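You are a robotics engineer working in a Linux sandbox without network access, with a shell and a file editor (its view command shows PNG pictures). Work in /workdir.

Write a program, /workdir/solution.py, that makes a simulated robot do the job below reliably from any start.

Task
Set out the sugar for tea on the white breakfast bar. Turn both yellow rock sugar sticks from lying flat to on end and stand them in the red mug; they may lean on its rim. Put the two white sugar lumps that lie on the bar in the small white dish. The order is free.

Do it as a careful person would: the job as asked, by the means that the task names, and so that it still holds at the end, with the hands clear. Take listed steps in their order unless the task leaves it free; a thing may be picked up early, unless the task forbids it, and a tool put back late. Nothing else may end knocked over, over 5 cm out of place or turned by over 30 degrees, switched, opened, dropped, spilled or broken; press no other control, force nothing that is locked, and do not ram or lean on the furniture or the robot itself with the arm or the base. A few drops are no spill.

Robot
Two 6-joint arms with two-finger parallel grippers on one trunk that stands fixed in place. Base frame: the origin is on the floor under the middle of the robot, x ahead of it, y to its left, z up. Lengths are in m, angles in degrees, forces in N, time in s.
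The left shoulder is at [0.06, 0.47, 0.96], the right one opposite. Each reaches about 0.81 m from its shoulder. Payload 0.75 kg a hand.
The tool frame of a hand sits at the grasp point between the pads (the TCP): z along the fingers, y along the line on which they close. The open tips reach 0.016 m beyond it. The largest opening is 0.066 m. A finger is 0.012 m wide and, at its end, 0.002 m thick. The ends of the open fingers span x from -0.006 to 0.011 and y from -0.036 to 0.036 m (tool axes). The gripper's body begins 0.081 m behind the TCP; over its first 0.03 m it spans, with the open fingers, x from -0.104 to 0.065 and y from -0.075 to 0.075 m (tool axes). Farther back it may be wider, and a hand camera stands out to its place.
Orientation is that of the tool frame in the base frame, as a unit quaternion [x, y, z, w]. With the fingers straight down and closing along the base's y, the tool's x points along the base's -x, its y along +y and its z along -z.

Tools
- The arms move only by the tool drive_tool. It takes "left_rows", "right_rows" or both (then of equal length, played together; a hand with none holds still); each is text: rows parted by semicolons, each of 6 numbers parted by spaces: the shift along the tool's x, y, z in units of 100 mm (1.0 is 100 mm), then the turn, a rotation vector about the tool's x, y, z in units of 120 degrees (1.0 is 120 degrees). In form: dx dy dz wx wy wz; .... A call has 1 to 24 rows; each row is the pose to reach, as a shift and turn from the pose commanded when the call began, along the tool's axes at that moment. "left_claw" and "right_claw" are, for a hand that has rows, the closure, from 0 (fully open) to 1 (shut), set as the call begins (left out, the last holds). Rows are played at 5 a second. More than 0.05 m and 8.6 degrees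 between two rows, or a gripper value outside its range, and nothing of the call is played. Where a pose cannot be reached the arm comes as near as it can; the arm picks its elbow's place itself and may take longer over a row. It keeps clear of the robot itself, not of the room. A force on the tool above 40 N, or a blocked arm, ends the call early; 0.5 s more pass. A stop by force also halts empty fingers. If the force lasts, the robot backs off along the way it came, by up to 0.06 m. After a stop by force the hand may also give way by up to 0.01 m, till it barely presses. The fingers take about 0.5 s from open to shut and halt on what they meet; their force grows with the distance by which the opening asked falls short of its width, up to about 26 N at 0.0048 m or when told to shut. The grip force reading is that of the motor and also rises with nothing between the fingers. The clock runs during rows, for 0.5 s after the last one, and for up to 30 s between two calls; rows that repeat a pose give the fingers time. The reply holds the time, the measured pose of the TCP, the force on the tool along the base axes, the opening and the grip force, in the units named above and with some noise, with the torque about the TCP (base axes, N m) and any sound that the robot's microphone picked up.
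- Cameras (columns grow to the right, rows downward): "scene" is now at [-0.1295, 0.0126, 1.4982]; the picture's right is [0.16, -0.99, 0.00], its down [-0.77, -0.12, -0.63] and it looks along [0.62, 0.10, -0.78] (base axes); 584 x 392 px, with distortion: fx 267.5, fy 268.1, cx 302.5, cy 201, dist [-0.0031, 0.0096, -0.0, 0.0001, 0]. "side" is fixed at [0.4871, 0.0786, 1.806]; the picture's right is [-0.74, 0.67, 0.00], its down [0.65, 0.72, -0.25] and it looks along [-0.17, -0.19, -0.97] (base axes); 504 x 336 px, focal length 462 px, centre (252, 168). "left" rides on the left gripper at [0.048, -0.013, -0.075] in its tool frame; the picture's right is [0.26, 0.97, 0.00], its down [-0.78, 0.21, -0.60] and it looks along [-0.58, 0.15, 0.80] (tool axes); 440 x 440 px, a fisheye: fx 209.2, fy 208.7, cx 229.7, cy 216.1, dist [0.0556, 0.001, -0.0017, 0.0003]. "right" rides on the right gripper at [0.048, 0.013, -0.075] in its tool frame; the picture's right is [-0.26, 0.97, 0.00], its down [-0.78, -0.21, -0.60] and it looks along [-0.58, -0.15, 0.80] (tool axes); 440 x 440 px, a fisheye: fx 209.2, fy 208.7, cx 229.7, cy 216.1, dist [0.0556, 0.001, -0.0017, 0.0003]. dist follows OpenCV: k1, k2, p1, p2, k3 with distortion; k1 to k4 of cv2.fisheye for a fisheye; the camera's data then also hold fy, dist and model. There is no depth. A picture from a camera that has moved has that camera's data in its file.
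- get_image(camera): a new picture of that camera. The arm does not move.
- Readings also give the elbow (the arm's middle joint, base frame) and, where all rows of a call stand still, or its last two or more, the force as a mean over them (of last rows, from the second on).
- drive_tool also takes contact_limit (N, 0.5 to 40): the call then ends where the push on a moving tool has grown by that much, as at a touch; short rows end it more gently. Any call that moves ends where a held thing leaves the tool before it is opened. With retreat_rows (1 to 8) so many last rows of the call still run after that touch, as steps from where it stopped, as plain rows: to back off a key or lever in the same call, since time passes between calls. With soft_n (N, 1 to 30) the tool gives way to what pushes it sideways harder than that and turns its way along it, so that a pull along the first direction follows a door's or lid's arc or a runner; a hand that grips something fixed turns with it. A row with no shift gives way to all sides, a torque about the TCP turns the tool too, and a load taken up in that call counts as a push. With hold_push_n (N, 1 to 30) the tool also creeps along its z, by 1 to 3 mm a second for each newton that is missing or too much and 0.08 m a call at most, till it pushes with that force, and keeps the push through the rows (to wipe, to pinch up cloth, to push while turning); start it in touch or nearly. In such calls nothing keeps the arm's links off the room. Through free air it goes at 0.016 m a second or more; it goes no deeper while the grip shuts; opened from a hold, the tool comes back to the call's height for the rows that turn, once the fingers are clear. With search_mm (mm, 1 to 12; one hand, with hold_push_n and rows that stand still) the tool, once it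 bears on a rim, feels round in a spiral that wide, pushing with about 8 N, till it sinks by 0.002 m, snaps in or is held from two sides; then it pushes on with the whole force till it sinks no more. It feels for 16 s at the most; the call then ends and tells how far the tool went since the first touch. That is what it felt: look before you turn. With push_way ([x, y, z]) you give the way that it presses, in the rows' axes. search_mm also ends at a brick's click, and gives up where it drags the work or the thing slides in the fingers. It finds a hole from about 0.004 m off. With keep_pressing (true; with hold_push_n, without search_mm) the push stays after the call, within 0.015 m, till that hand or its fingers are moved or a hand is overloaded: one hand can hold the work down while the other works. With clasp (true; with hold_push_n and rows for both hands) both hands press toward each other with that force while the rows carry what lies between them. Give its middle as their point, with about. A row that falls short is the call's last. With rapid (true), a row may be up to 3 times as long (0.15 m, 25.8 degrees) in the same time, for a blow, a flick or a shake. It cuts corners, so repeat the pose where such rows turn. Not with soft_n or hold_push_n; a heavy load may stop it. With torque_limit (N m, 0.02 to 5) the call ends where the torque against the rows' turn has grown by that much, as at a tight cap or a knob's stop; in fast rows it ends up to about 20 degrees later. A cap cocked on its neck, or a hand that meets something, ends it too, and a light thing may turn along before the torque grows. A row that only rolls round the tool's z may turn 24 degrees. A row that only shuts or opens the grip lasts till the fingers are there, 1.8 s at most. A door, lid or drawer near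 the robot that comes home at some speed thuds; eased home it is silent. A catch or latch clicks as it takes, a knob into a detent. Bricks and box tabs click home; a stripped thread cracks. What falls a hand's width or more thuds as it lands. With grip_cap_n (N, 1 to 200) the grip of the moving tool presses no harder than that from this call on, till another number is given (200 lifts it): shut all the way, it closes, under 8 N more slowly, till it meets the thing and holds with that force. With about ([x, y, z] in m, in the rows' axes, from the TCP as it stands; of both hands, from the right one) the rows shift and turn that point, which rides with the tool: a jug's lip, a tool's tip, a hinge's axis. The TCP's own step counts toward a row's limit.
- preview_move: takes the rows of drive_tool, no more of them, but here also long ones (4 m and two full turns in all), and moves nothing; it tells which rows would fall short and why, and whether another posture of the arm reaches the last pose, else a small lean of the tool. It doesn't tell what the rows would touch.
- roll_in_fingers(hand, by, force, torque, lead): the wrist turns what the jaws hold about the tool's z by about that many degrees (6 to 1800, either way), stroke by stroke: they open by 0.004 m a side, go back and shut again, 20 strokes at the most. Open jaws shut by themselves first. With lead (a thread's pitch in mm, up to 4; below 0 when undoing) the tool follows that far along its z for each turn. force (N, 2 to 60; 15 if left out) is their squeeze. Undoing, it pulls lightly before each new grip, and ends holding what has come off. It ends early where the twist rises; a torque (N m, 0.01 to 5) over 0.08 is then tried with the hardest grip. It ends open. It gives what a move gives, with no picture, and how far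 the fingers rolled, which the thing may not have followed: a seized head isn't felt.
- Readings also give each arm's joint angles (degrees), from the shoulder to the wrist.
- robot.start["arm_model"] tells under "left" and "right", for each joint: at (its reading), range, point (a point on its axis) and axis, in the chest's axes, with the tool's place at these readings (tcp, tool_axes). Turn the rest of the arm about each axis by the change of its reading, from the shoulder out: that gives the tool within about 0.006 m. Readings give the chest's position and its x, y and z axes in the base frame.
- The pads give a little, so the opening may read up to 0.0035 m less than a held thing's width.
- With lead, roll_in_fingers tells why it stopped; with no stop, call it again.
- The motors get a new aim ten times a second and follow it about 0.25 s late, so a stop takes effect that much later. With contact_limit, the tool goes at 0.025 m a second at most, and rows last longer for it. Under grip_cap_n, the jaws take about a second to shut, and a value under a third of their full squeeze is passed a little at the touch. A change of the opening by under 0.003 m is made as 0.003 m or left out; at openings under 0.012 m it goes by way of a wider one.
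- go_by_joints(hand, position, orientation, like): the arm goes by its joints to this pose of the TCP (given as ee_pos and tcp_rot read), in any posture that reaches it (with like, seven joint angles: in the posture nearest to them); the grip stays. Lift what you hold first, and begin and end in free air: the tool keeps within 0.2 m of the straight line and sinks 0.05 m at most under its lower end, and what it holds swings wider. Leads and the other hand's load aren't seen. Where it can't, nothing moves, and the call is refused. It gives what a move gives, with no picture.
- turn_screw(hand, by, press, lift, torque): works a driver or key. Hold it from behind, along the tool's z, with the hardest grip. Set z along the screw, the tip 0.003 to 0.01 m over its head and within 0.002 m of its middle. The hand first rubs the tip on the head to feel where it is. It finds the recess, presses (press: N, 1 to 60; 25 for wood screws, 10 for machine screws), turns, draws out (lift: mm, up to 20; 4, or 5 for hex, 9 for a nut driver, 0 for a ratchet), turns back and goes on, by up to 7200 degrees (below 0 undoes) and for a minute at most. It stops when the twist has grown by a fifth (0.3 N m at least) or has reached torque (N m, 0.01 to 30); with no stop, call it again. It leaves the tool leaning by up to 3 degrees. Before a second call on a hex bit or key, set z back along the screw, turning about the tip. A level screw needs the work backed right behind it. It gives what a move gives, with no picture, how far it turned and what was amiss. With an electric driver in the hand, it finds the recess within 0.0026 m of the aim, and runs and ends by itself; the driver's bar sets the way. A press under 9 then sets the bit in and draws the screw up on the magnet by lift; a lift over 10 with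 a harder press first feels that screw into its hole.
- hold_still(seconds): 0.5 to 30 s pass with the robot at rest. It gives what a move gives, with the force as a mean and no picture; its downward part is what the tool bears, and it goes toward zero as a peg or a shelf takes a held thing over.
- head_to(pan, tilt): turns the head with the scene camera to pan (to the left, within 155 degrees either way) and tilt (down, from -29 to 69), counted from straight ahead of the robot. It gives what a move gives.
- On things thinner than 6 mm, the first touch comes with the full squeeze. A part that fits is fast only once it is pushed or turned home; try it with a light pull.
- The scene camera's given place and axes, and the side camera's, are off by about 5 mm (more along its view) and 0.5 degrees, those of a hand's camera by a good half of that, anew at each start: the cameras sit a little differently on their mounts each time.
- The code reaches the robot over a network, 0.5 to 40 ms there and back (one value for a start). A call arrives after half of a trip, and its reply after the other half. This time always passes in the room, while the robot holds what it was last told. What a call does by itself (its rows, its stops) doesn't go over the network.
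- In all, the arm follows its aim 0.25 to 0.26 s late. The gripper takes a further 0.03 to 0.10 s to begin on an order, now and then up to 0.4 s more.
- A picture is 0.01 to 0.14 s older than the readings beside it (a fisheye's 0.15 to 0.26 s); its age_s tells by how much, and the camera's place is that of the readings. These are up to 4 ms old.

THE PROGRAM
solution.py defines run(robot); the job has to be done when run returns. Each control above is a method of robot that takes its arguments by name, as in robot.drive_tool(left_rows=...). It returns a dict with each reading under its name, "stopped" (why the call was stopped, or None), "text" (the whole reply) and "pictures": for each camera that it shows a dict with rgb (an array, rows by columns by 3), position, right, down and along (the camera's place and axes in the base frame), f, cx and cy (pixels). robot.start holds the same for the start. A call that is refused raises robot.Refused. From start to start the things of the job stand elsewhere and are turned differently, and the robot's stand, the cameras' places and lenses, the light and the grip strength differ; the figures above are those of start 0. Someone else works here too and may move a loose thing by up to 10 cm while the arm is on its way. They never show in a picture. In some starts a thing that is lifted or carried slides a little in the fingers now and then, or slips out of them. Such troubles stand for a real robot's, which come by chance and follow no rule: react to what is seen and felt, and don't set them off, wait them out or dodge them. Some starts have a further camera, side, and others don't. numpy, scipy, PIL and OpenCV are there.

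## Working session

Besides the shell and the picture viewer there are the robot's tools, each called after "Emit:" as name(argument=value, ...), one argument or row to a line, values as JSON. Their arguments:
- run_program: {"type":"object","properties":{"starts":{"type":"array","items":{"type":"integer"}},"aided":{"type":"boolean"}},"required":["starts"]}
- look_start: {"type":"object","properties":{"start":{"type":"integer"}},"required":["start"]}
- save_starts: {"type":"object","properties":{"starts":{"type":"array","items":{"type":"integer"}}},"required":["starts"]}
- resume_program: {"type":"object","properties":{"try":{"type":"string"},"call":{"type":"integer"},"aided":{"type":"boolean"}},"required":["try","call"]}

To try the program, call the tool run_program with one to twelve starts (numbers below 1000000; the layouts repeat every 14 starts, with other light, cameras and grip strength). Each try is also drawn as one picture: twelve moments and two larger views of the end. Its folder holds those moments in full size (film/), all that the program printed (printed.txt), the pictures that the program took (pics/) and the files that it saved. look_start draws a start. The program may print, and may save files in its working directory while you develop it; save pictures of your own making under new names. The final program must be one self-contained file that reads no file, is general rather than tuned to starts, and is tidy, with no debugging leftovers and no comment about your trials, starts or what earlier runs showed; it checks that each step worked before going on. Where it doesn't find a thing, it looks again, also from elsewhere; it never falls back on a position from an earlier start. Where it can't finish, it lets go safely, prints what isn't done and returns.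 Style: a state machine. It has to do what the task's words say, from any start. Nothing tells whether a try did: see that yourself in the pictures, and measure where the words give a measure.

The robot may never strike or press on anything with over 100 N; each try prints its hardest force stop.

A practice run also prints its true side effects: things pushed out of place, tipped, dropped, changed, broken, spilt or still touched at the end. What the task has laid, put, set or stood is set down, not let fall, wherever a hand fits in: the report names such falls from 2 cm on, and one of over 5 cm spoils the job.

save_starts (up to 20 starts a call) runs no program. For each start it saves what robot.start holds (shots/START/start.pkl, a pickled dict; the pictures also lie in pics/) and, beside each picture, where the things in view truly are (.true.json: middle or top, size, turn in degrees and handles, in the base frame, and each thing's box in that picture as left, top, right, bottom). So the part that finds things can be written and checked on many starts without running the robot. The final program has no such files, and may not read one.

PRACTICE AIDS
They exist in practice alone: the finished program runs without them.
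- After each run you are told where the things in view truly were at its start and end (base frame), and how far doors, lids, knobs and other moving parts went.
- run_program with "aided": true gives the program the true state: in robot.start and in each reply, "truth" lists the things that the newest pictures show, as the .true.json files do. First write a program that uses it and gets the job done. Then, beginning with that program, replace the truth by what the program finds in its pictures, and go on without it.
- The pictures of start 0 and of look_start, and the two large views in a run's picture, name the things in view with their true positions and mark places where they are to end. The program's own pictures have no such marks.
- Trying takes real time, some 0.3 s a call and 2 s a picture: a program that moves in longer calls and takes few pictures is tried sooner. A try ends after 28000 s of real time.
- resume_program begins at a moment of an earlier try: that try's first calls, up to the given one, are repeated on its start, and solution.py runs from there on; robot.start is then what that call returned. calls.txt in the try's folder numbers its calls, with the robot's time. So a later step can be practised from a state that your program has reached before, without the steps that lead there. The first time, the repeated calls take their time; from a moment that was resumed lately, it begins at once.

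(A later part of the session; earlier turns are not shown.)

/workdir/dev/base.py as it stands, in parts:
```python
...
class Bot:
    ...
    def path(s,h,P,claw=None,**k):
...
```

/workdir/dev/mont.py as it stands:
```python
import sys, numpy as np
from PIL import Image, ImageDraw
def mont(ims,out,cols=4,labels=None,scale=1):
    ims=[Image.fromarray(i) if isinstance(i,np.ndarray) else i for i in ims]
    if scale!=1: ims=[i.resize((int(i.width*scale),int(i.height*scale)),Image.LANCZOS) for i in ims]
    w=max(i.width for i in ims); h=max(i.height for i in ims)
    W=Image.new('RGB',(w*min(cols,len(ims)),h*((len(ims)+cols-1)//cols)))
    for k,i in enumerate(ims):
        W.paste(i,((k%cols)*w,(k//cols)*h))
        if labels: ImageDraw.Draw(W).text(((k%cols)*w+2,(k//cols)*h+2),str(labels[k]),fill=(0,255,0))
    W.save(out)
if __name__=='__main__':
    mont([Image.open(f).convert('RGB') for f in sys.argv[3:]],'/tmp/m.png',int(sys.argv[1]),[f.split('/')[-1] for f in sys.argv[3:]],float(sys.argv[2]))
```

View /tmp/m.png

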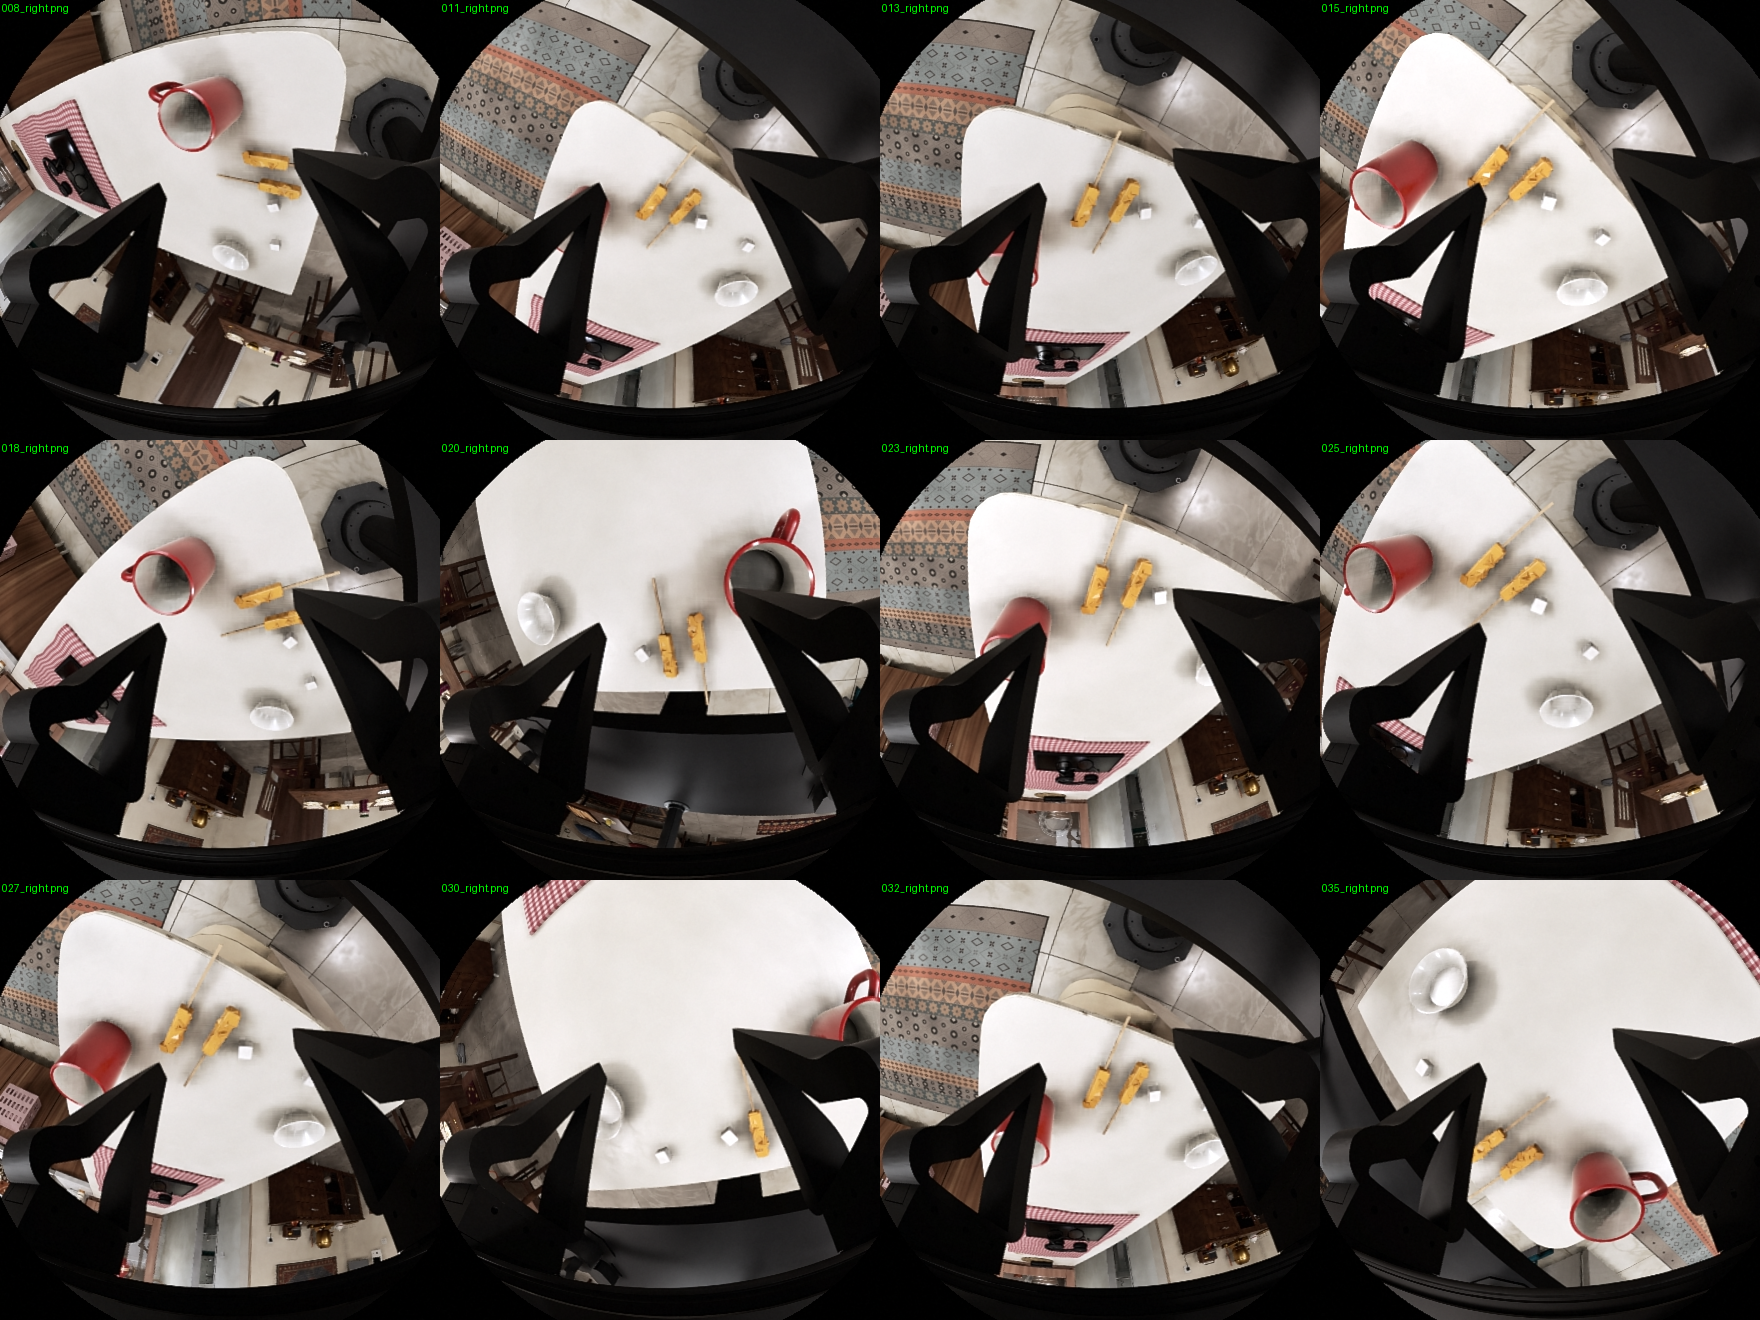

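```bash
cd /workdir; cat > /tmp/d.py <<'E'
import sys; sys.path.insert(0,'dev')
from mont import *
P='runs/004_start0/pics/'
c=[('023_right',(170,50,310,220)),('020_right',(190,120,330,290)),('020_right',(260,50,400,220)),('025_right',(180,140,320,310)),('035_right',(50,50,190,220)),('025_right',(10,50,150,220))]
mont([Image.open(P+n+'.png').crop(b) for n,b in c],'/tmp/m.png',3,scale=3.5)
E
python3 /tmp/d.py
```

```text
(no output)
```

View /tmp/m.png

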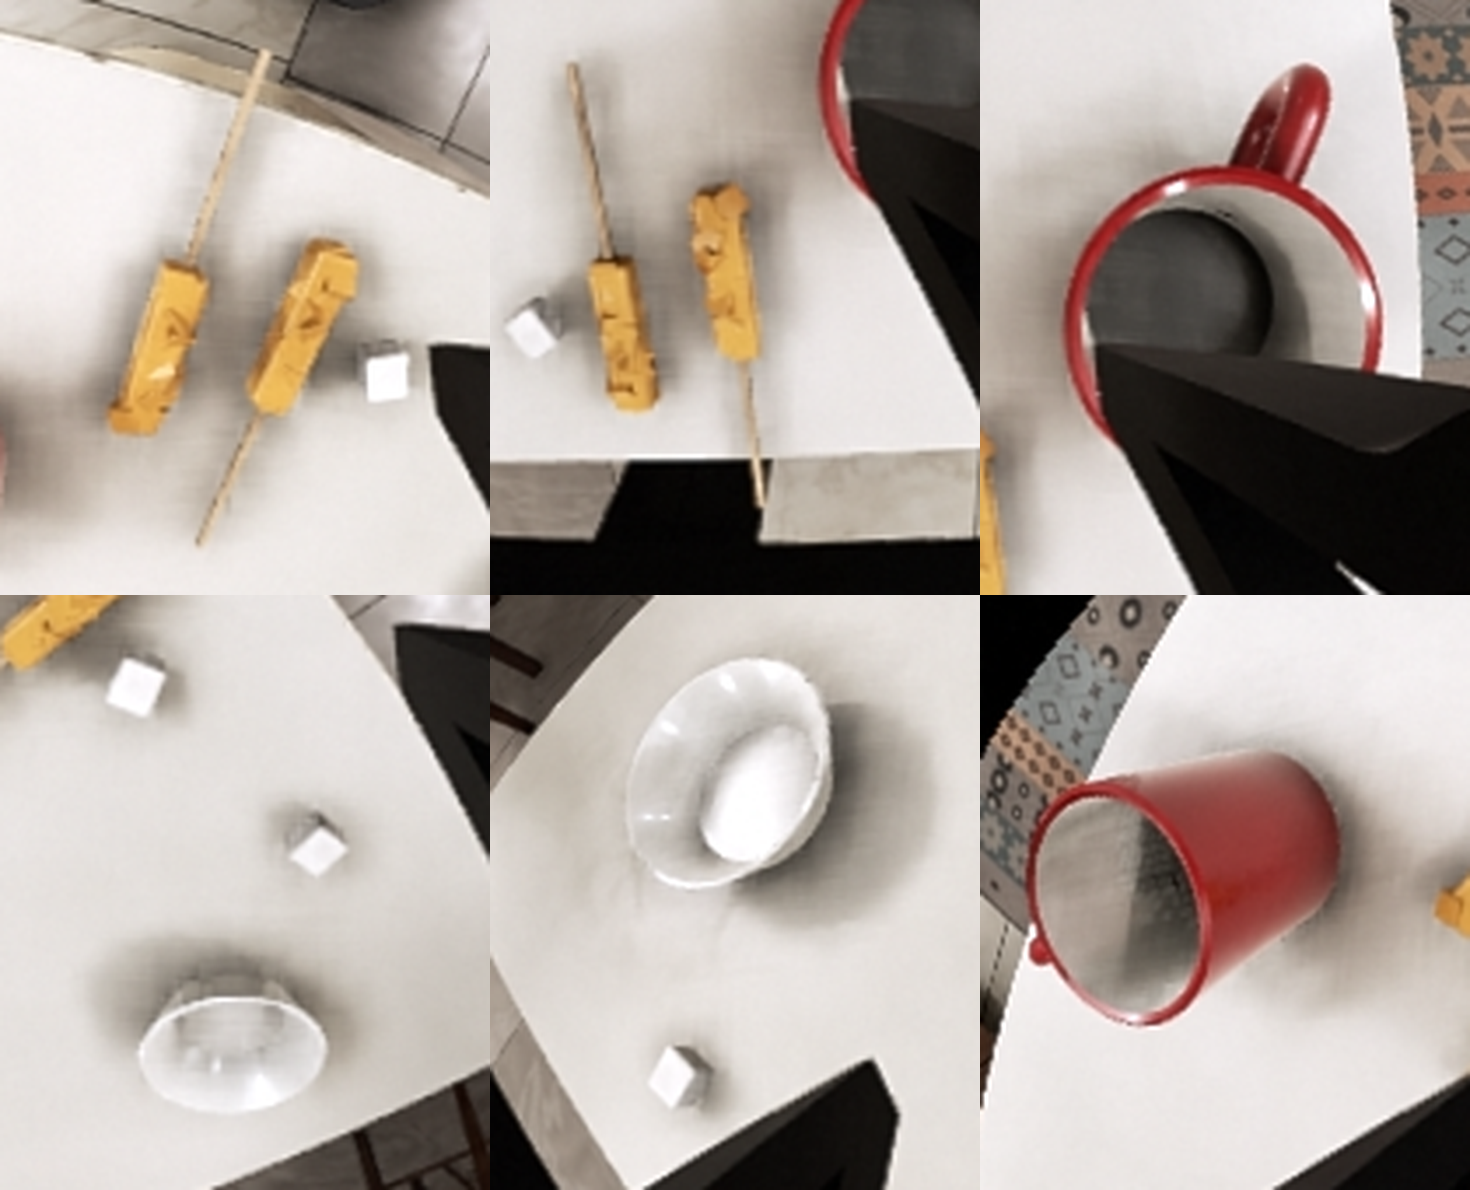

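```bash
cd /workdir; cat > dev/view.py <<'E'
import numpy as np, cv2
class View:
    def __init__(s,p):
        s.rgb=p['rgb']; s.pos=np.array(p['position'],float)
        u,_,vt=np.linalg.svd(np.array([p['right'],p['down'],p['along']],float).T); s.rot=u@vt
        s.f=np.array([p['f'],p.get('fy',p['f'])]); s.c=np.array([p['cx'],p['cy']]); s.fish=p.get('model')=='fisheye'
        s.k=np.array(p.get('dist',np.zeros(5)),float)
    def pixels(s,X):
        x,y,z=np.moveaxis(X,-1,0); k=s.k
        if s.fish:
            r=np.maximum(np.hypot(x,y),1e-9); t=np.arctan2(r,z); u=t*t
            g=t*(1+u*(k[0]+u*(k[1]+u*(k[2]+u*k[3]))))/r; x,y=x*g,y*g
        else:
            z=np.maximum(z,1e-3); x,y=x/z,y/z; u=np.minimum(x*x+y*y,4); g=1+u*(k[0]+u*(k[1]+u*k[4]))
            x,y=x*g+2*k[2]*x*y+k[3]*(u+2*x*x),y*g+k[2]*(u+2*y*y)+2*k[3]*x*y
        return np.stack([x,y],-1)*s.f+s.c
    def project(s,X): return s.pixels((np.asarray(X)-s.pos)@s.rot)
    def rays(s,uv):
        d=(np.asarray(uv,float)-s.c)/s.f; r=np.maximum(np.linalg.norm(d,axis=-1,keepdims=True),1e-9); k=s.k
        if s.fish:
            t=r.copy()
            for _ in range(8): u=t*t; t=r/(1+u*(k[0]+u*(k[1]+u*(k[2]+u*k[3]))))
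            return np.concatenate([d/r*np.sin(t),np.cos(t)],-1)
        e=d.copy()
        for _ in range(5): e=e+d-(s.pixels(np.concatenate([e,np.ones_like(r)],-1))-s.c)/s.f
        v=np.concatenate([e,np.ones_like(r)],-1); return v/np.linalg.norm(v,axis=-1,keepdims=True)
    def on_plane(s,uv,z):
        d=s.rays(uv)@s.rot.T; return s.pos+d*((z-s.pos[2])/d[...,2:])
    def ortho(s,c,half,res,z,img=None):
        a=np.arange(-half,half+res/2,res); X,Y=np.meshgrid(c[0]+a,c[1]+a)
        uv=s.project(np.stack([X,Y,np.full_like(X,z)],-1)).astype(np.float32)
        return cv2.remap(s.rgb if img is None else img,uv[...,0],uv[...,1],cv2.INTER_CUBIC)
E
cat > /tmp/e.py <<'E'
import sys,pickle; sys.path.insert(0,'dev')
from mont import *; from view import *
ims=[]
for i in (1,2,4,5,8,9,12,15,16,19,23,25):
    s=pickle.load(open(f'shots/{i}/start.pkl','rb')); v=View(s['pictures']['scene'])
    ims.append(np.ascontiguousarray(v.ortho([0.52,-0.1],0.4,0.002,0.91).transpose(1,0,2)[::-1,::-1]))
mont(ims,'/tmp/m.png',4)
E
python3 /tmp/e.py
```

```text
(no output)
```

View /tmp/m.png

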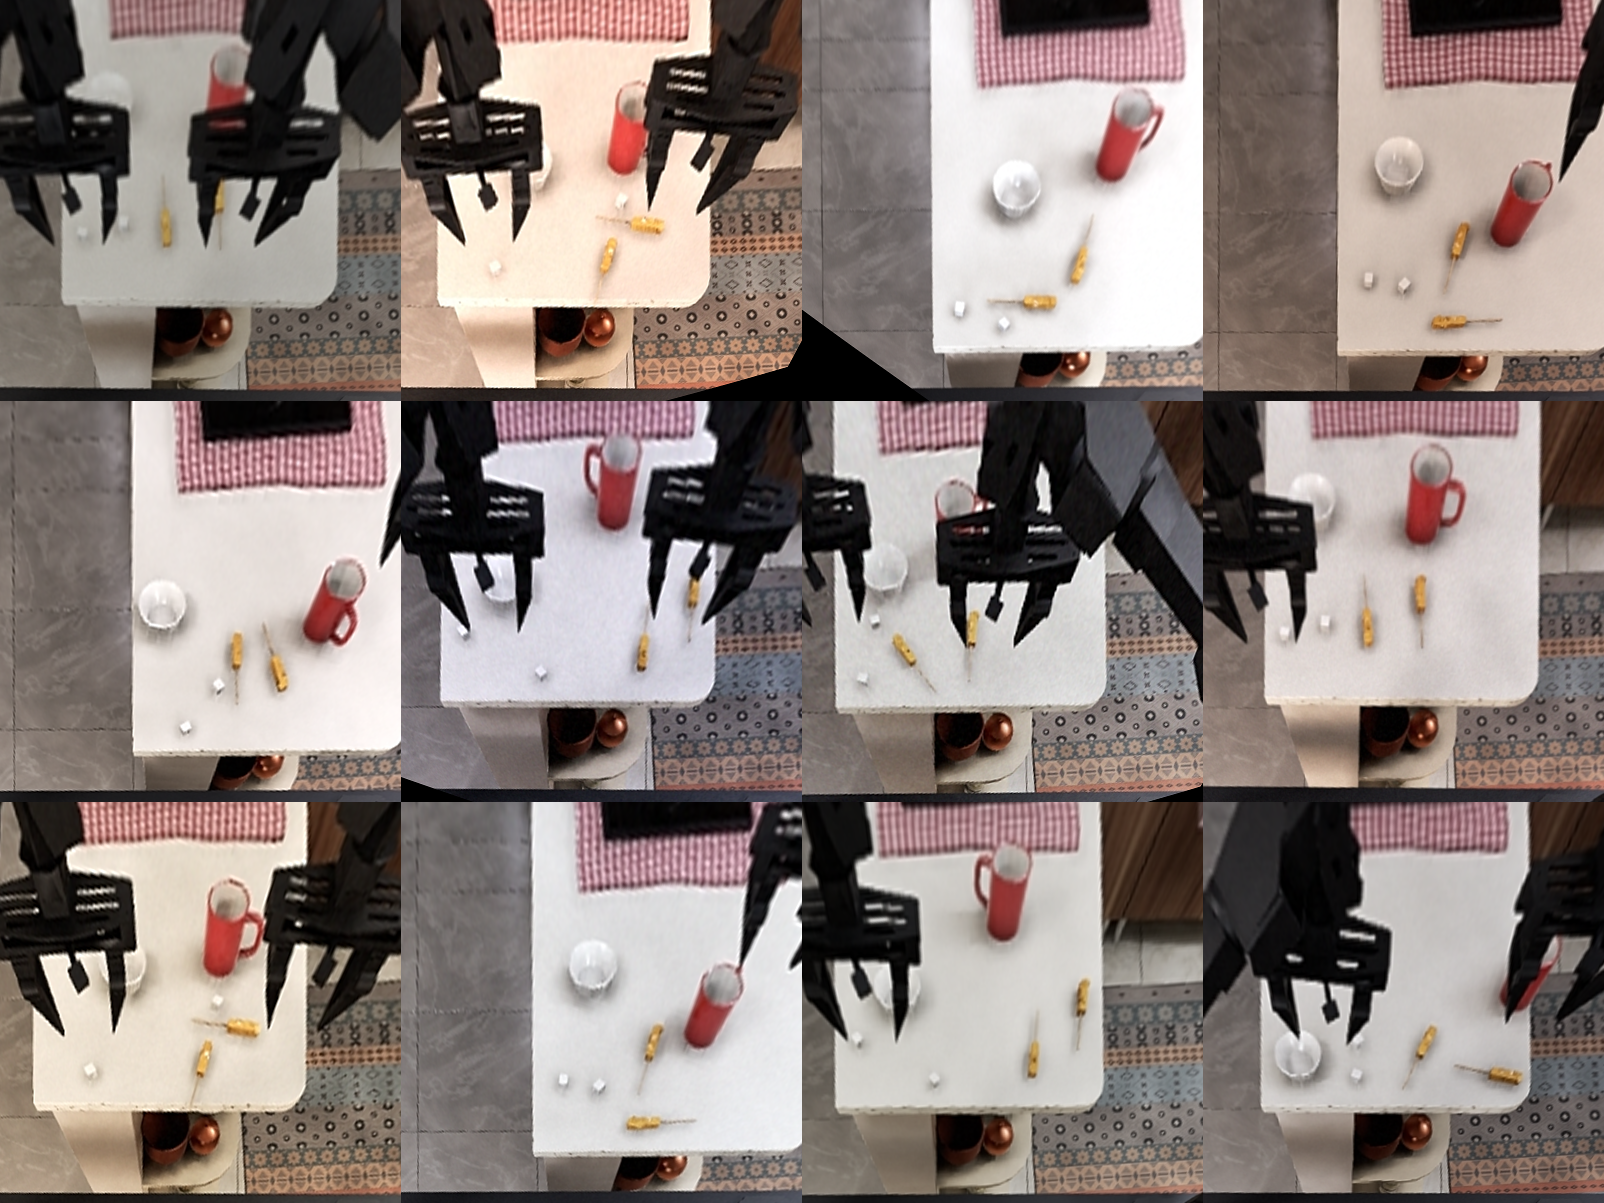

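Emit:
save_starts(
  starts=[102,103,104,106,116,117,118,120,130,131,132,134,144,145,146,148,158,159,160,162],
)

```text
shots/102: start.pkl, pics/000_scene.true.json, pics/000_right.true.json, pics/000_left.true.json, pics/000_side.true.json
shots/103: start.pkl, pics/000_scene.true.json, pics/000_right.true.json, pics/000_left.true.json, pics/000_side.true.json
shots/104: start.pkl, pics/000_scene.true.json, pics/000_right.true.json, pics/000_left.true.json, pics/000_side.true.json
shots/106: start.pkl, pics/000_scene.true.json, pics/000_right.true.json, pics/000_left.true.json, pics/000_side.true.json
shots/116: start.pkl, pics/000_scene.true.json, pics/000_right.true.json, pics/000_left.true.json, pics/000_side.true.json
shots/117: start.pkl, pics/000_scene.true.json, pics/000_right.true.json, pics/000_left.true.json, pics/000_side.true.json
shots/118: start.pkl, pics/000_scene.true.json, pics/000_right.true.json, pics/000_left.true.json, pics/000_side.true.json
shots/120: start.pkl, pics/000_scene.true.json, pics/000_right.true.json, pics/000_left.true.json, pics/000_side.true.json
shots/130: start.pkl, pics/000_scene.true.json, pics/000_right.true.json, pics/000_left.true.json, pics/000_side.true.json
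shots/131: start.pkl, pics/000_scene.true.json, pics/000_right.true.json, pics/000_left.true.json, pics/000_side.true.json
shots/132: start.pkl, pics/000_scene.true.json, pics/000_right.true.json, pics/000_left.true.json, pics/000_side.true.json
shots/134: start.pkl, pics/000_scene.true.json, pics/000_right.true.json, pics/000_left.true.json, pics/000_side.true.json
shots/144: start.pkl, pics/000_scene.true.json, pics/000_right.true.json, pics/000_left.true.json, pics/000_side.true.json
shots/145: start.pkl, pics/000_scene.true.json, pics/000_right.true.json, pics/000_left.true.json, pics/000_side.true.json
shots/146: start.pkl, pics/000_scene.true.json, pics/000_right.true.json, pics/000_left.true.json, pics/000_side.true.json
shots/148: start.pkl, pics/000_scene.true.json, pics/000_right.true.json, pics/000_left.true.json, pics/000_side.true.json
shots/158: start.pkl, pics/000_scene.true.json, pics/000_right.true.json, pics/000_left.true.json, pics/000_side.true.json
shots/159: start.pkl, pics/000_scene.true.json, pics/000_right.true.json, pics/000_left.true.json, pics/000_side.true.json
shots/160: start.pkl, pics/000_scene.true.json, pics/000_right.true.json, pics/000_left.true.json, pics/000_side.true.json
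shots/162: start.pkl, pics/000_scene.true.json, pics/000_right.true.json, pics/000_left.true.json, pics/000_side.true.json
```

Emit:
save_starts(
  starts=[1000,1001,1002,1003,1004,1005,1006,1007,1008,1009,1010,1011,1012,1013,50001,50002,50003,50004,50005,50006],
)

```text
shots/1000: start.pkl, pics/000_scene.true.json, pics/000_right.true.json, pics/000_left.true.json, pics/000_side.true.json
shots/1001: start.pkl, pics/000_scene.true.json, pics/000_right.true.json, pics/000_left.true.json, pics/000_side.true.json
shots/1002: start.pkl, pics/000_scene.true.json, pics/000_right.true.json, pics/000_left.true.json, pics/000_side.true.json
shots/1003: start.pkl, pics/000_scene.true.json, pics/000_right.true.json, pics/000_left.true.json, pics/000_side.true.json
shots/1004: start.pkl, pics/000_scene.true.json, pics/000_right.true.json, pics/000_left.true.json, pics/000_side.true.json
shots/1005: start.pkl, pics/000_scene.true.json, pics/000_right.true.json, pics/000_left.true.json, pics/000_side.true.json
shots/1006: start.pkl, pics/000_scene.true.json, pics/000_right.true.json, pics/000_left.true.json, pics/000_side.true.json
shots/1007: start.pkl, pics/000_scene.true.json, pics/000_right.true.json, pics/000_left.true.json, pics/000_side.true.json
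shots/1008: start.pkl, pics/000_scene.true.json, pics/000_right.true.json, pics/000_left.true.json, pics/000_side.true.json
shots/1009: start.pkl, pics/000_scene.true.json, pics/000_right.true.json, pics/000_left.true.json, pics/000_side.true.json
shots/1010: start.pkl, pics/000_scene.true.json, pics/000_right.true.json, pics/000_left.true.json, pics/000_side.true.json
shots/1011: start.pkl, pics/000_scene.true.json, pics/000_right.true.json, pics/000_left.true.json, pics/000_side.true.json
shots/1012: start.pkl, pics/000_scene.true.json, pics/000_right.true.json, pics/000_left.true.json, pics/000_side.true.json
shots/1013: start.pkl, pics/000_scene.true.json, pics/000_right.true.json, pics/000_left.true.json, pics/000_side.true.json
shots/50001: start.pkl, pics/000_scene.true.json, pics/000_right.true.json, pics/000_left.true.json, pics/000_side.true.json
shots/50002: start.pkl, pics/000_scene.true.json, pics/000_right.true.json, pics/000_left.true.json, pics/000_side.true.json
shots/50003: start.pkl, pics/000_scene.true.json, pics/000_right.true.json, pics/000_left.true.json, pics/000_side.true.json
shots/50004: start.pkl, pics/000_scene.true.json, pics/000_right.true.json, pics/000_left.true.json, pics/000_side.true.json
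shots/50005: start.pkl, pics/000_scene.true.json, pics/000_right.true.json, pics/000_left.true.json, pics/000_side.true.json
shots/50006: start.pkl, pics/000_scene.true.json, pics/000_right.true.json, pics/000_left.true.json, pics/000_side.true.json
```

```bash
cd /workdir; cat > /tmp/e.py <<'E'
import sys,pickle,json,glob; sys.path.insert(0,'dev')
from mont import *; from view import *
import os
ims=[];lab=[]
for d in sorted(os.listdir('shots'),key=int):
    s=pickle.load(open(f'shots/{d}/start.pkl','rb')); v=View(s['pictures']['scene'])
    T=json.load(open(f'shots/{d}/pics/000_scene.true.json'))['things']
    l=[t for t in T if t['name']=='sugar lump']; di=[t for t in T if 'dish' in t['name']]
    if not l or not di: continue
    a=v.ortho(l[0]['centre'],0.04,0.001,0.91); b=v.ortho(di[0]['centre'],0.08,0.001,0.926)
    if (b.max(2)<60).mean()>0.1: continue
    b=b.copy(); W=np.zeros((161,161+81,3),np.uint8); W[:,:161]=b; W[:81,161:]=a; W[80:,161:]=v.ortho(l[-1]['centre'],0.04,0.001,0.91)
    ims.append(W); lab.append(d)
print(len(ims))
mont(ims[:35],'/tmp/m.png',7,lab)
E
python3 /tmp/e.py
```

```text
41
```

View /tmp/m.png

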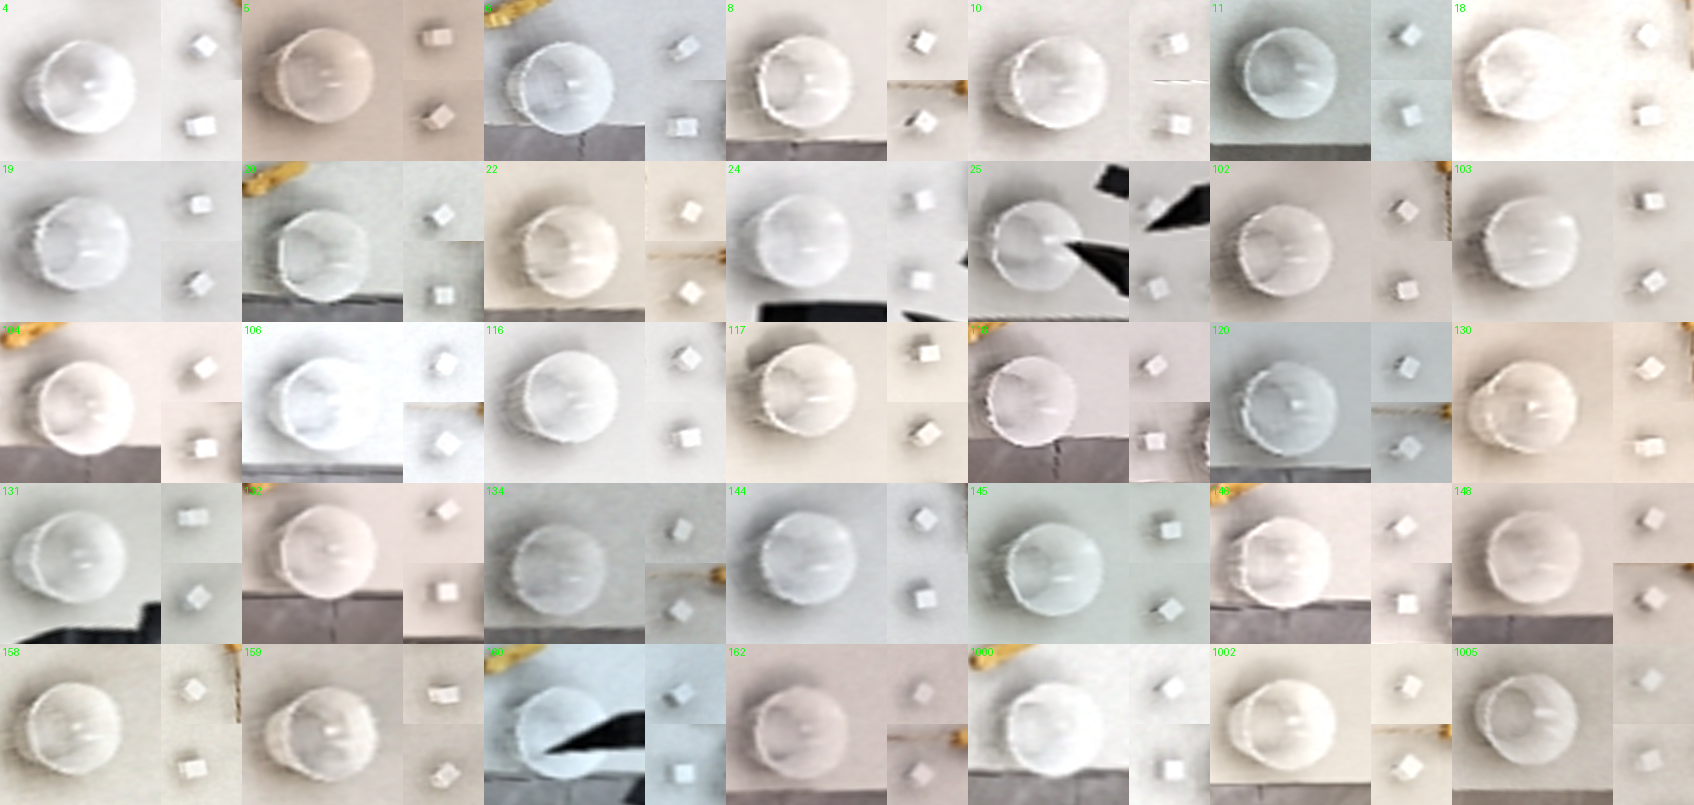

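```bash
cd /workdir; cat > dev/see.py <<'E'
import numpy as np, cv2
from scipy.optimize import least_squares
from view import View
Z0=0.895
def unit(a): return np.stack([np.cos(a),np.sin(a)],-1)
class Top:
    def __init__(s,view,c,half,res,z,white=None):
        s.view,s.res,s.z=view,res,z; n=int(round(half/res)); s.o=np.array(c[:2],float)-n*res
        a=np.arange(2*n+1)*res; X,Y=np.meshgrid(s.o[0]+a,s.o[1]+a); s.XY=np.stack([X,Y],-1)
        uv=view.project(np.stack([X,Y,np.full_like(X,z)],-1)).astype(np.float32)
        img=view.rgb.astype(np.float32)
        dark=cv2.dilate((cv2.blur(view.rgb,(3,3)).max(2)<55).astype(np.uint8),np.ones((5,5),np.uint8))
        s.ok=cv2.remap(1-dark,uv[...,0],uv[...,1],cv2.INTER_NEAREST)>0
        rgb=np.maximum(cv2.remap(img,uv[...,0],uv[...,1],cv2.INTER_CUBIC),1)
        if white is None:
            px=rgb[s.ok] if s.ok.sum()>50 else rgb.reshape(-1,3); m=px.min(1); white=np.median(px[m>=np.percentile(m,60)],0)
        s.white=white; s.rgb=rgb/white; s.grey=np.log(s.rgb.mean(2))
        e=view.project(np.array([[c[0],c[1],z],[c[0]+.001,c[1],z],[c[0],c[1]+.001,z]])); s.px=0.001/np.sqrt(abs(np.linalg.det(e[1:]-e[0]))+1e-9)
    def at(s,img,xy):
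        q=((np.asarray(xy)-s.o)/s.res).astype(np.float32); sh=q.shape[:-1]; q=q.reshape(1,-1,2) if q.ndim!=3 else q
        return cv2.remap(img.astype(np.float32),q[...,0],q[...,1],cv2.INTER_LINEAR).reshape(sh+img.shape[2:])
    def outline(s,img,inner,outer,soft):
        pad=int(np.abs(np.r_[inner,outer]).max()/s.res)+2; n=len(img)
        P=np.pad(np.where(s.ok,img,np.nan).astype(np.float32),pad,constant_values=np.nan)
        def sh(d):
            i,j=np.round(d/s.res).astype(int)+pad; return P[j:j+n,i:i+n]
        return np.array([np.nan_to_num(np.tanh((sh(a)-sh(b))/soft)) for a,b in zip(inner,outer)])
    def peaks(s,score,gap,k):
        score=score.copy(); out=[]
        for _ in range(k):
            j,i=np.unravel_index(score.argmax(),score.shape); out.append((float(score[j,i]),s.XY[j,i],(j,i)))
            cv2.circle(score,(int(i),int(j)),int(gap/s.res),-9,-1)
        return out
    def smooth(s,img,sig): return cv2.GaussianBlur(img,(0,0),sig/s.res)
    def red(s): return (s.rgb[...,0]-s.rgb[...,1:].max(2))/(s.rgb[...,0]+0.1)
    def yellow(s): return (s.rgb[...,:2].min(2)-s.rgb[...,2])/(s.rgb[...,0]+0.1)
def edge_points(top,img,pts,nrm,reach,floor):
    t=np.arange(-reach,reach+1e-9,top.res/2); xy=pts[:,None]+nrm[:,None]*t[None,:,None]
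    prof=top.at(img,xy); ok=top.at(top.ok,xy)>0.99; w=max(1,int(round(0.7*top.px/(top.res/2))))
    d=np.where(ok[:,:-2*w]&ok[:,2*w:],prof[:,:-2*w]-prof[:,2*w:],0); k=d.argmax(1); i=np.arange(len(d))
    good=(d[i,k]>floor)&(k>0)&(k<d.shape[1]-1); k=np.clip(k,1,d.shape[1]-2); a,b,c=d[i,k-1],d[i,k],d[i,k+1]
    good&=(a>0)&(c>0)
    off=t[k+w]+np.clip(0.5*(a-c)/np.minimum(a-2*b+c,-1e-9),-1,1)*top.res/2
    return pts+nrm*off[:,None],good
def refine_circle(top,img,c,r,reach,floor):
    n=unit(np.arange(48)*np.pi/24); x=np.r_[c,r,0,0]
    def rad(x,a): return x[2]+x[3]*np.cos(2*a)+x[4]*np.sin(2*a)
    for rc in (reach,reach*0.6):
        P,g=edge_points(top,img,x[:2]+n*rad(x,np.arange(48)*np.pi/24)[:,None],n,rc,floor); P=P[g]
        if len(P)<12: return None
        def f(x):
            d=P-x[:2]; return np.r_[(np.hypot(*d.T)-rad(x,np.arctan2(d[:,1],d[:,0])))/(0.6*top.px),x[3:]/0.002,(x[2]-r)/0.004]
        x=least_squares(f,x,loss='cauchy',x_scale=0.001).x
    return x[:2],x[2],P[np.abs(f(x)[:len(P)])<2]
def find_mug(view,c,half,z0=Z0,scales=(1,)):
    top=Top(view,c,half+0.05,0.002,z0+0.085); red=top.smooth(top.red(),0.001); n=unit(np.arange(24)*np.pi/12)
    S=np.array([top.outline(red,n*0.034*k,n*0.027*k,0.2).mean(0) for k in scales]); sc,p,ji=top.peaks(S.max(0),0.05,1)[0]
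    k=scales[S[:,ji[0],ji[1]].argmax()]
    top=Top(view,p,0.06,0.0007,top.z,top.white); r=refine_circle(top,-top.red(),p,0.032*k,0.007,0.08)
    return r and dict(score=sc,c=r[0],r=r[1],uv=view.project(np.c_[r[2],np.full(len(r[2]),top.z)]))
def find_dish(view,c,half,z0=Z0,scales=(1,)):
    top=Top(view,c,half+0.06,0.0015,z0+0.031); g=top.smooth(top.grey,0.001); n=unit(np.arange(36)*np.pi/18)
    S=np.array([top.outline(g,n*0.0435*k,n*0.0495*k,0.03).mean(0) for k in scales]); pk=top.peaks(S.max(0),0.05,2); sc,p,ji=pk[0]
    k=scales[S[:,ji[0],ji[1]].argmax()]
    top=Top(view,p,0.07,0.0007,top.z,top.white); r=refine_circle(top,top.smooth(top.grey,0.5*top.px),p,0.046*k,0.007,0.008)
    return r and dict(score=sc,second=pk[1][0],c=r[0],r=r[1],uv=view.project(np.c_[r[2],np.full(len(r[2]),top.z)]))
def square(yaw,hx,hy,along=(-0.55,0,0.55)):
    R=np.array([[np.cos(yaw),np.sin(yaw)],[-np.sin(yaw),np.cos(yaw)]]); P=[];N=[]
    for nx,ny in((1,0),(0,1),(-1,0),(0,-1)):
        for t in along: P.append([hx*(nx-ny*t),hy*(ny+nx*t)]); N.append([nx,ny])
    return np.array(P)@R,np.array(N)@R
def find_lumps(view,c,half,z0=Z0,k=3):
    top=Top(view,c,half+0.015,0.001,z0+0.015); g=top.smooth(top.grey,0.0008); d=max(0.0025,0.9*top.px); S=[]; yaws=np.arange(6)*np.pi/12
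    for y in yaws:
        P,N=square(y,0.009,0.009); o=top.outline(g,P-N*d,P+N*d,0.06).reshape(4,3,*g.shape).mean(1); S.append((o.mean(0)+o.min(0))/2)
    S=np.array(S); pale=top.smooth(np.ptp(top.rgb,axis=2),0.003)<0.12
    out=[]
    for sc,p,ji in top.peaks(np.where(pale&(top.smooth(top.grey,0.003)>-0.25),S.max(0),-1),0.015,k):
        t=Top(view,p,0.025,0.0004,top.z,top.white); gg=t.smooth(t.grey,0.5*t.px); x=np.r_[p,yaws[S[:,ji[0],ji[1]].argmax()],0.009,0.009]
        for reach in (0.003+t.px,0.002+t.px):
            P,N=square(x[2],x[3],x[4],np.linspace(-0.7,0.7,7)); Q,good=edge_points(t,gg,P+x[:2],N,reach,0.008)
            def f(x):
                P,N=square(x[2],x[3],x[4],np.linspace(-0.7,0.7,7)); return np.r_[((Q-P-x[:2])*N).sum(1)[good]/(0.5*t.px),(x[3:]-0.009)/0.001]
            x=least_squares(f,x,loss='cauchy',x_scale=[.001,.001,.1,.001,.001]).x
        out.append(dict(score=sc,c=x[:2],yaw=x[2],size=2*x[3:],n=int((np.abs(f(x)[:-2])<2).sum()),uv=view.project(np.r_[x[:2],top.z])))
    return out
def find_sticks(view,c,half,z0=Z0):
    top=Top(view,c,half+0.1,0.001,z0+0.008); y=top.smooth(top.yellow(),0.001)
    m=((y>0.24)&(top.rgb[...,0]>0.45)&(top.rgb[...,0]>top.rgb[...,1])).astype(np.uint8)
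    m=cv2.morphologyEx(cv2.morphologyEx(m,cv2.MORPH_CLOSE,np.ones((5,5),np.uint8)),cv2.MORPH_OPEN,cv2.getStructuringElement(cv2.MORPH_ELLIPSE,(9,9)))
    n,lab,st,_=cv2.connectedComponentsWithStats(m); out=[]; wood=(top.rgb[...,0]-top.rgb[...,2])/(top.rgb[...,0]+0.1)-0.5*top.grey
    for i in range(1,n):
        if not 400<st[i,4]<2800: continue
        P=top.XY[lab==i]; cc=P.mean(0); w,V=np.linalg.eigh(np.cov(P.T)); a0=np.arctan2(V[1,1],V[0,1]); best=[]
        for base in (a0,a0+np.pi):
            b=(-9,)
            for a in base+np.radians(np.arange(-12,12.1,1)):
                d=unit(a); nn=unit(a+np.pi/2); L=cc-d*np.arange(0.04,0.1,0.003)[:,None]; w_=max(0.004,1.5*top.px)
                r=top.at(wood,L)-np.maximum(top.at(wood,L+nn*w_),top.at(wood,L-nn*w_)); sc=np.tanh(r/0.08).mean()
                if sc>b[0]: b=(sc,a)
            best.append(b)
        best.sort(); out.append(dict(c=cc,yaw=best[1][1],score=best[1][0],other=best[0][0],size=np.sqrt(12*w),whole=top.ok[cv2.dilate((lab==i).astype(np.uint8),np.ones((5,5),np.uint8))>0].mean(),uv=view.project(np.r_[cc,top.z])))
    return out
E
cat > /tmp/f.py <<'E'
import sys,pickle,json,os,time; sys.path.insert(0,'dev')
from see import *
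np.set_printoptions(precision=1,suppress=True,linewidth=200)
log=pickle.load(open('runs/004_start0/log.pkl','rb'))
T=[t for t in log[0][1]['truth'] if 'centre' in t]
for e in [e for e in log if e[0]=='pic'][:7]:
    v=View(e[2]); t0=time.time(); print('--',e[1])
    for t in T:
        c=np.array(t['centre'][:2])
        if t['name']=='mug':
            c=c-unit(np.radians(t['yaw']))*0.019; r=find_mug(v,c,0.03,scales=(0.9,0.95,1,1.05,1.1)); r and print('mug %.2f'%r['score'],(r['c']-c)*1000,'r %.1f'%(r['r']*1000),len(r['uv']))
        elif 'dish' in t['name']:
            r=find_dish(v,c,0.04,scales=(0.9,0.95,1,1.05,1.1)); r and print('dish %.2f %.2f'%(r['score'],r['second']),(r['c']-c)*1000,'r %.1f'%(r['r']*1000),len(r['uv']))
        elif 'lump' in t['name']:
            R=find_lumps(v,c,0.03,k=2); r=R[0]; print('lump %.2f %.2f'%(r['score'],R[1]['score']),(r['c']-c)*1000,r['size']*1000,'%.0f'%((np.degrees(r['yaw'])-t['yaw']+45)%90-45),r['n'])
        else:
            c=c+unit(np.radians(t['yaw']+90))*0.039; R=find_sticks(v,c,0.03)
            if R: r=min(R,key=lambda r:np.linalg.norm(r['c']-c)); print('stick %.2f %.2f'%(r['score'],r['other']),(r['c']-c)*1000,r['size']*1000,'%.0f'%((np.degrees(r['yaw'])-t['yaw']-90+180)%360-180),'%.2f'%r['whole'])
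    print(time.time()-t0)
E
python3 /tmp/f.py
```

```text
-- scene
stick 0.69 -0.19 [ 5.2 -1.8] [16.8 65.7] -1 1.00
stick 0.92 -0.02 [ 7.3 -1.6] [15.6 65.9] -0 1.00
lump 0.95 0.20 [ 4.2 -2. ] [19.5 16.3] -2 28
dish 0.99 0.34 [ 5.6 -0.3] r 47.0 44
lump 0.97 0.17 [ 4.5 -0.3] [20.  17.6] -2 28
mug 0.53 [ 4.  -3.1] r 32.7 25
1.0091290473937988
-- side
stick 0.90 -0.13 [ 3.7 -1.1] [16.9 61.6] -1 1.00
stick 0.81 -0.01 [ 6.2 -1.9] [16.4 61.1] 0 1.00
lump 1.00 0.23 [ 3.7 -1.8] [18.5 16.6] 2 28
dish 1.00 0.42 [ 2.6 -1.6] r 46.0 48
lump 1.00 0.22 [ 3.4 -1.9] [18.1 17.6] 3 28
mug 0.58 [ 5.9 -1.2] r 32.7 34
0.8704228401184082
-- right
stick 0.06 -0.01 [6.9 5. ] [21.5 65.4] 3 1.00
stick 0.96 -0.25 [9.4 6. ] [23.4 63.5] -1 1.00
lump 0.96 0.23 [7.5 5.3] [19.1 15.4] 1 28
dish 0.98 0.37 [12.6 16.6] r 49.5 47
lump 0.98 0.14 [8.2 9. ] [18.  18.5] -1 28
mug 0.77 [9.2 2.1] r 34.5 41
0.8876917362213135
-- right
stick 0.62 -0.05 [5.4 1.9] [17.9 67.5] 0 1.00
stick 0.91 0.02 [7.  2.7] [18.8 66.4] -2 1.00
lump 0.99 0.18 [4.  1.3] [19.  17.2] -2 25
dish 0.99 0.35 [10.1  8.5] r 48.9 45
lump 0.99 0.15 [4.8 4. ] [19.5 17.7] 1 28
0.7859947681427002
-- right
stick 0.67 -0.03 [3.7 1.6] [18.3 68.8] 0 1.00
stick 0.98 -0.02 [5.6 2.3] [20.4 67.3] -1 1.00
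lump 0.99 0.20 [2.3 1.4] [19.3 15.4] 2 28
dish 0.88 0.41 [9.2 7.9] r 49.1 46
lump 0.43 0.12 [4.4 3.5] [18. 18.] 1 14
0.8282678127288818
-- right
stick 0.62 -0.08 [-0.2  0.2] [17.  64.6] -1 0.94
stick 0.65 -0.10 [4.9 1.6] [18.1 66.9] -1 1.00
lump 0.99 0.19 [2.  0.4] [19.4 16.8] -0 28
dish 0.99 0.38 [8.5 7.5] r 49.1 46
lump 0.99 0.15 [3.  2.4] [19.5 17.8] -1 28
mug 0.85 [ 3.  -2.7] r 34.3 41
0.7999415397644043
-- right
stick 0.56 -0.02 [5.3 2.4] [19.5 64.9] 2 1.00
stick 0.96 0.04 [14.3  3.2] [20.4 51.5] -0 0.92
lump 0.99 0.22 [5.2 2.1] [18.8 15.8] 0 28
dish 0.99 0.32 [ 9.4 10.4] r 48.9 46
lump 0.97 0.16 [5.6 4.2] [18.4 18.3] -2 28
mug 0.70 [ 6.5 -0.3] r 34.2 33
0.7288239002227783
```

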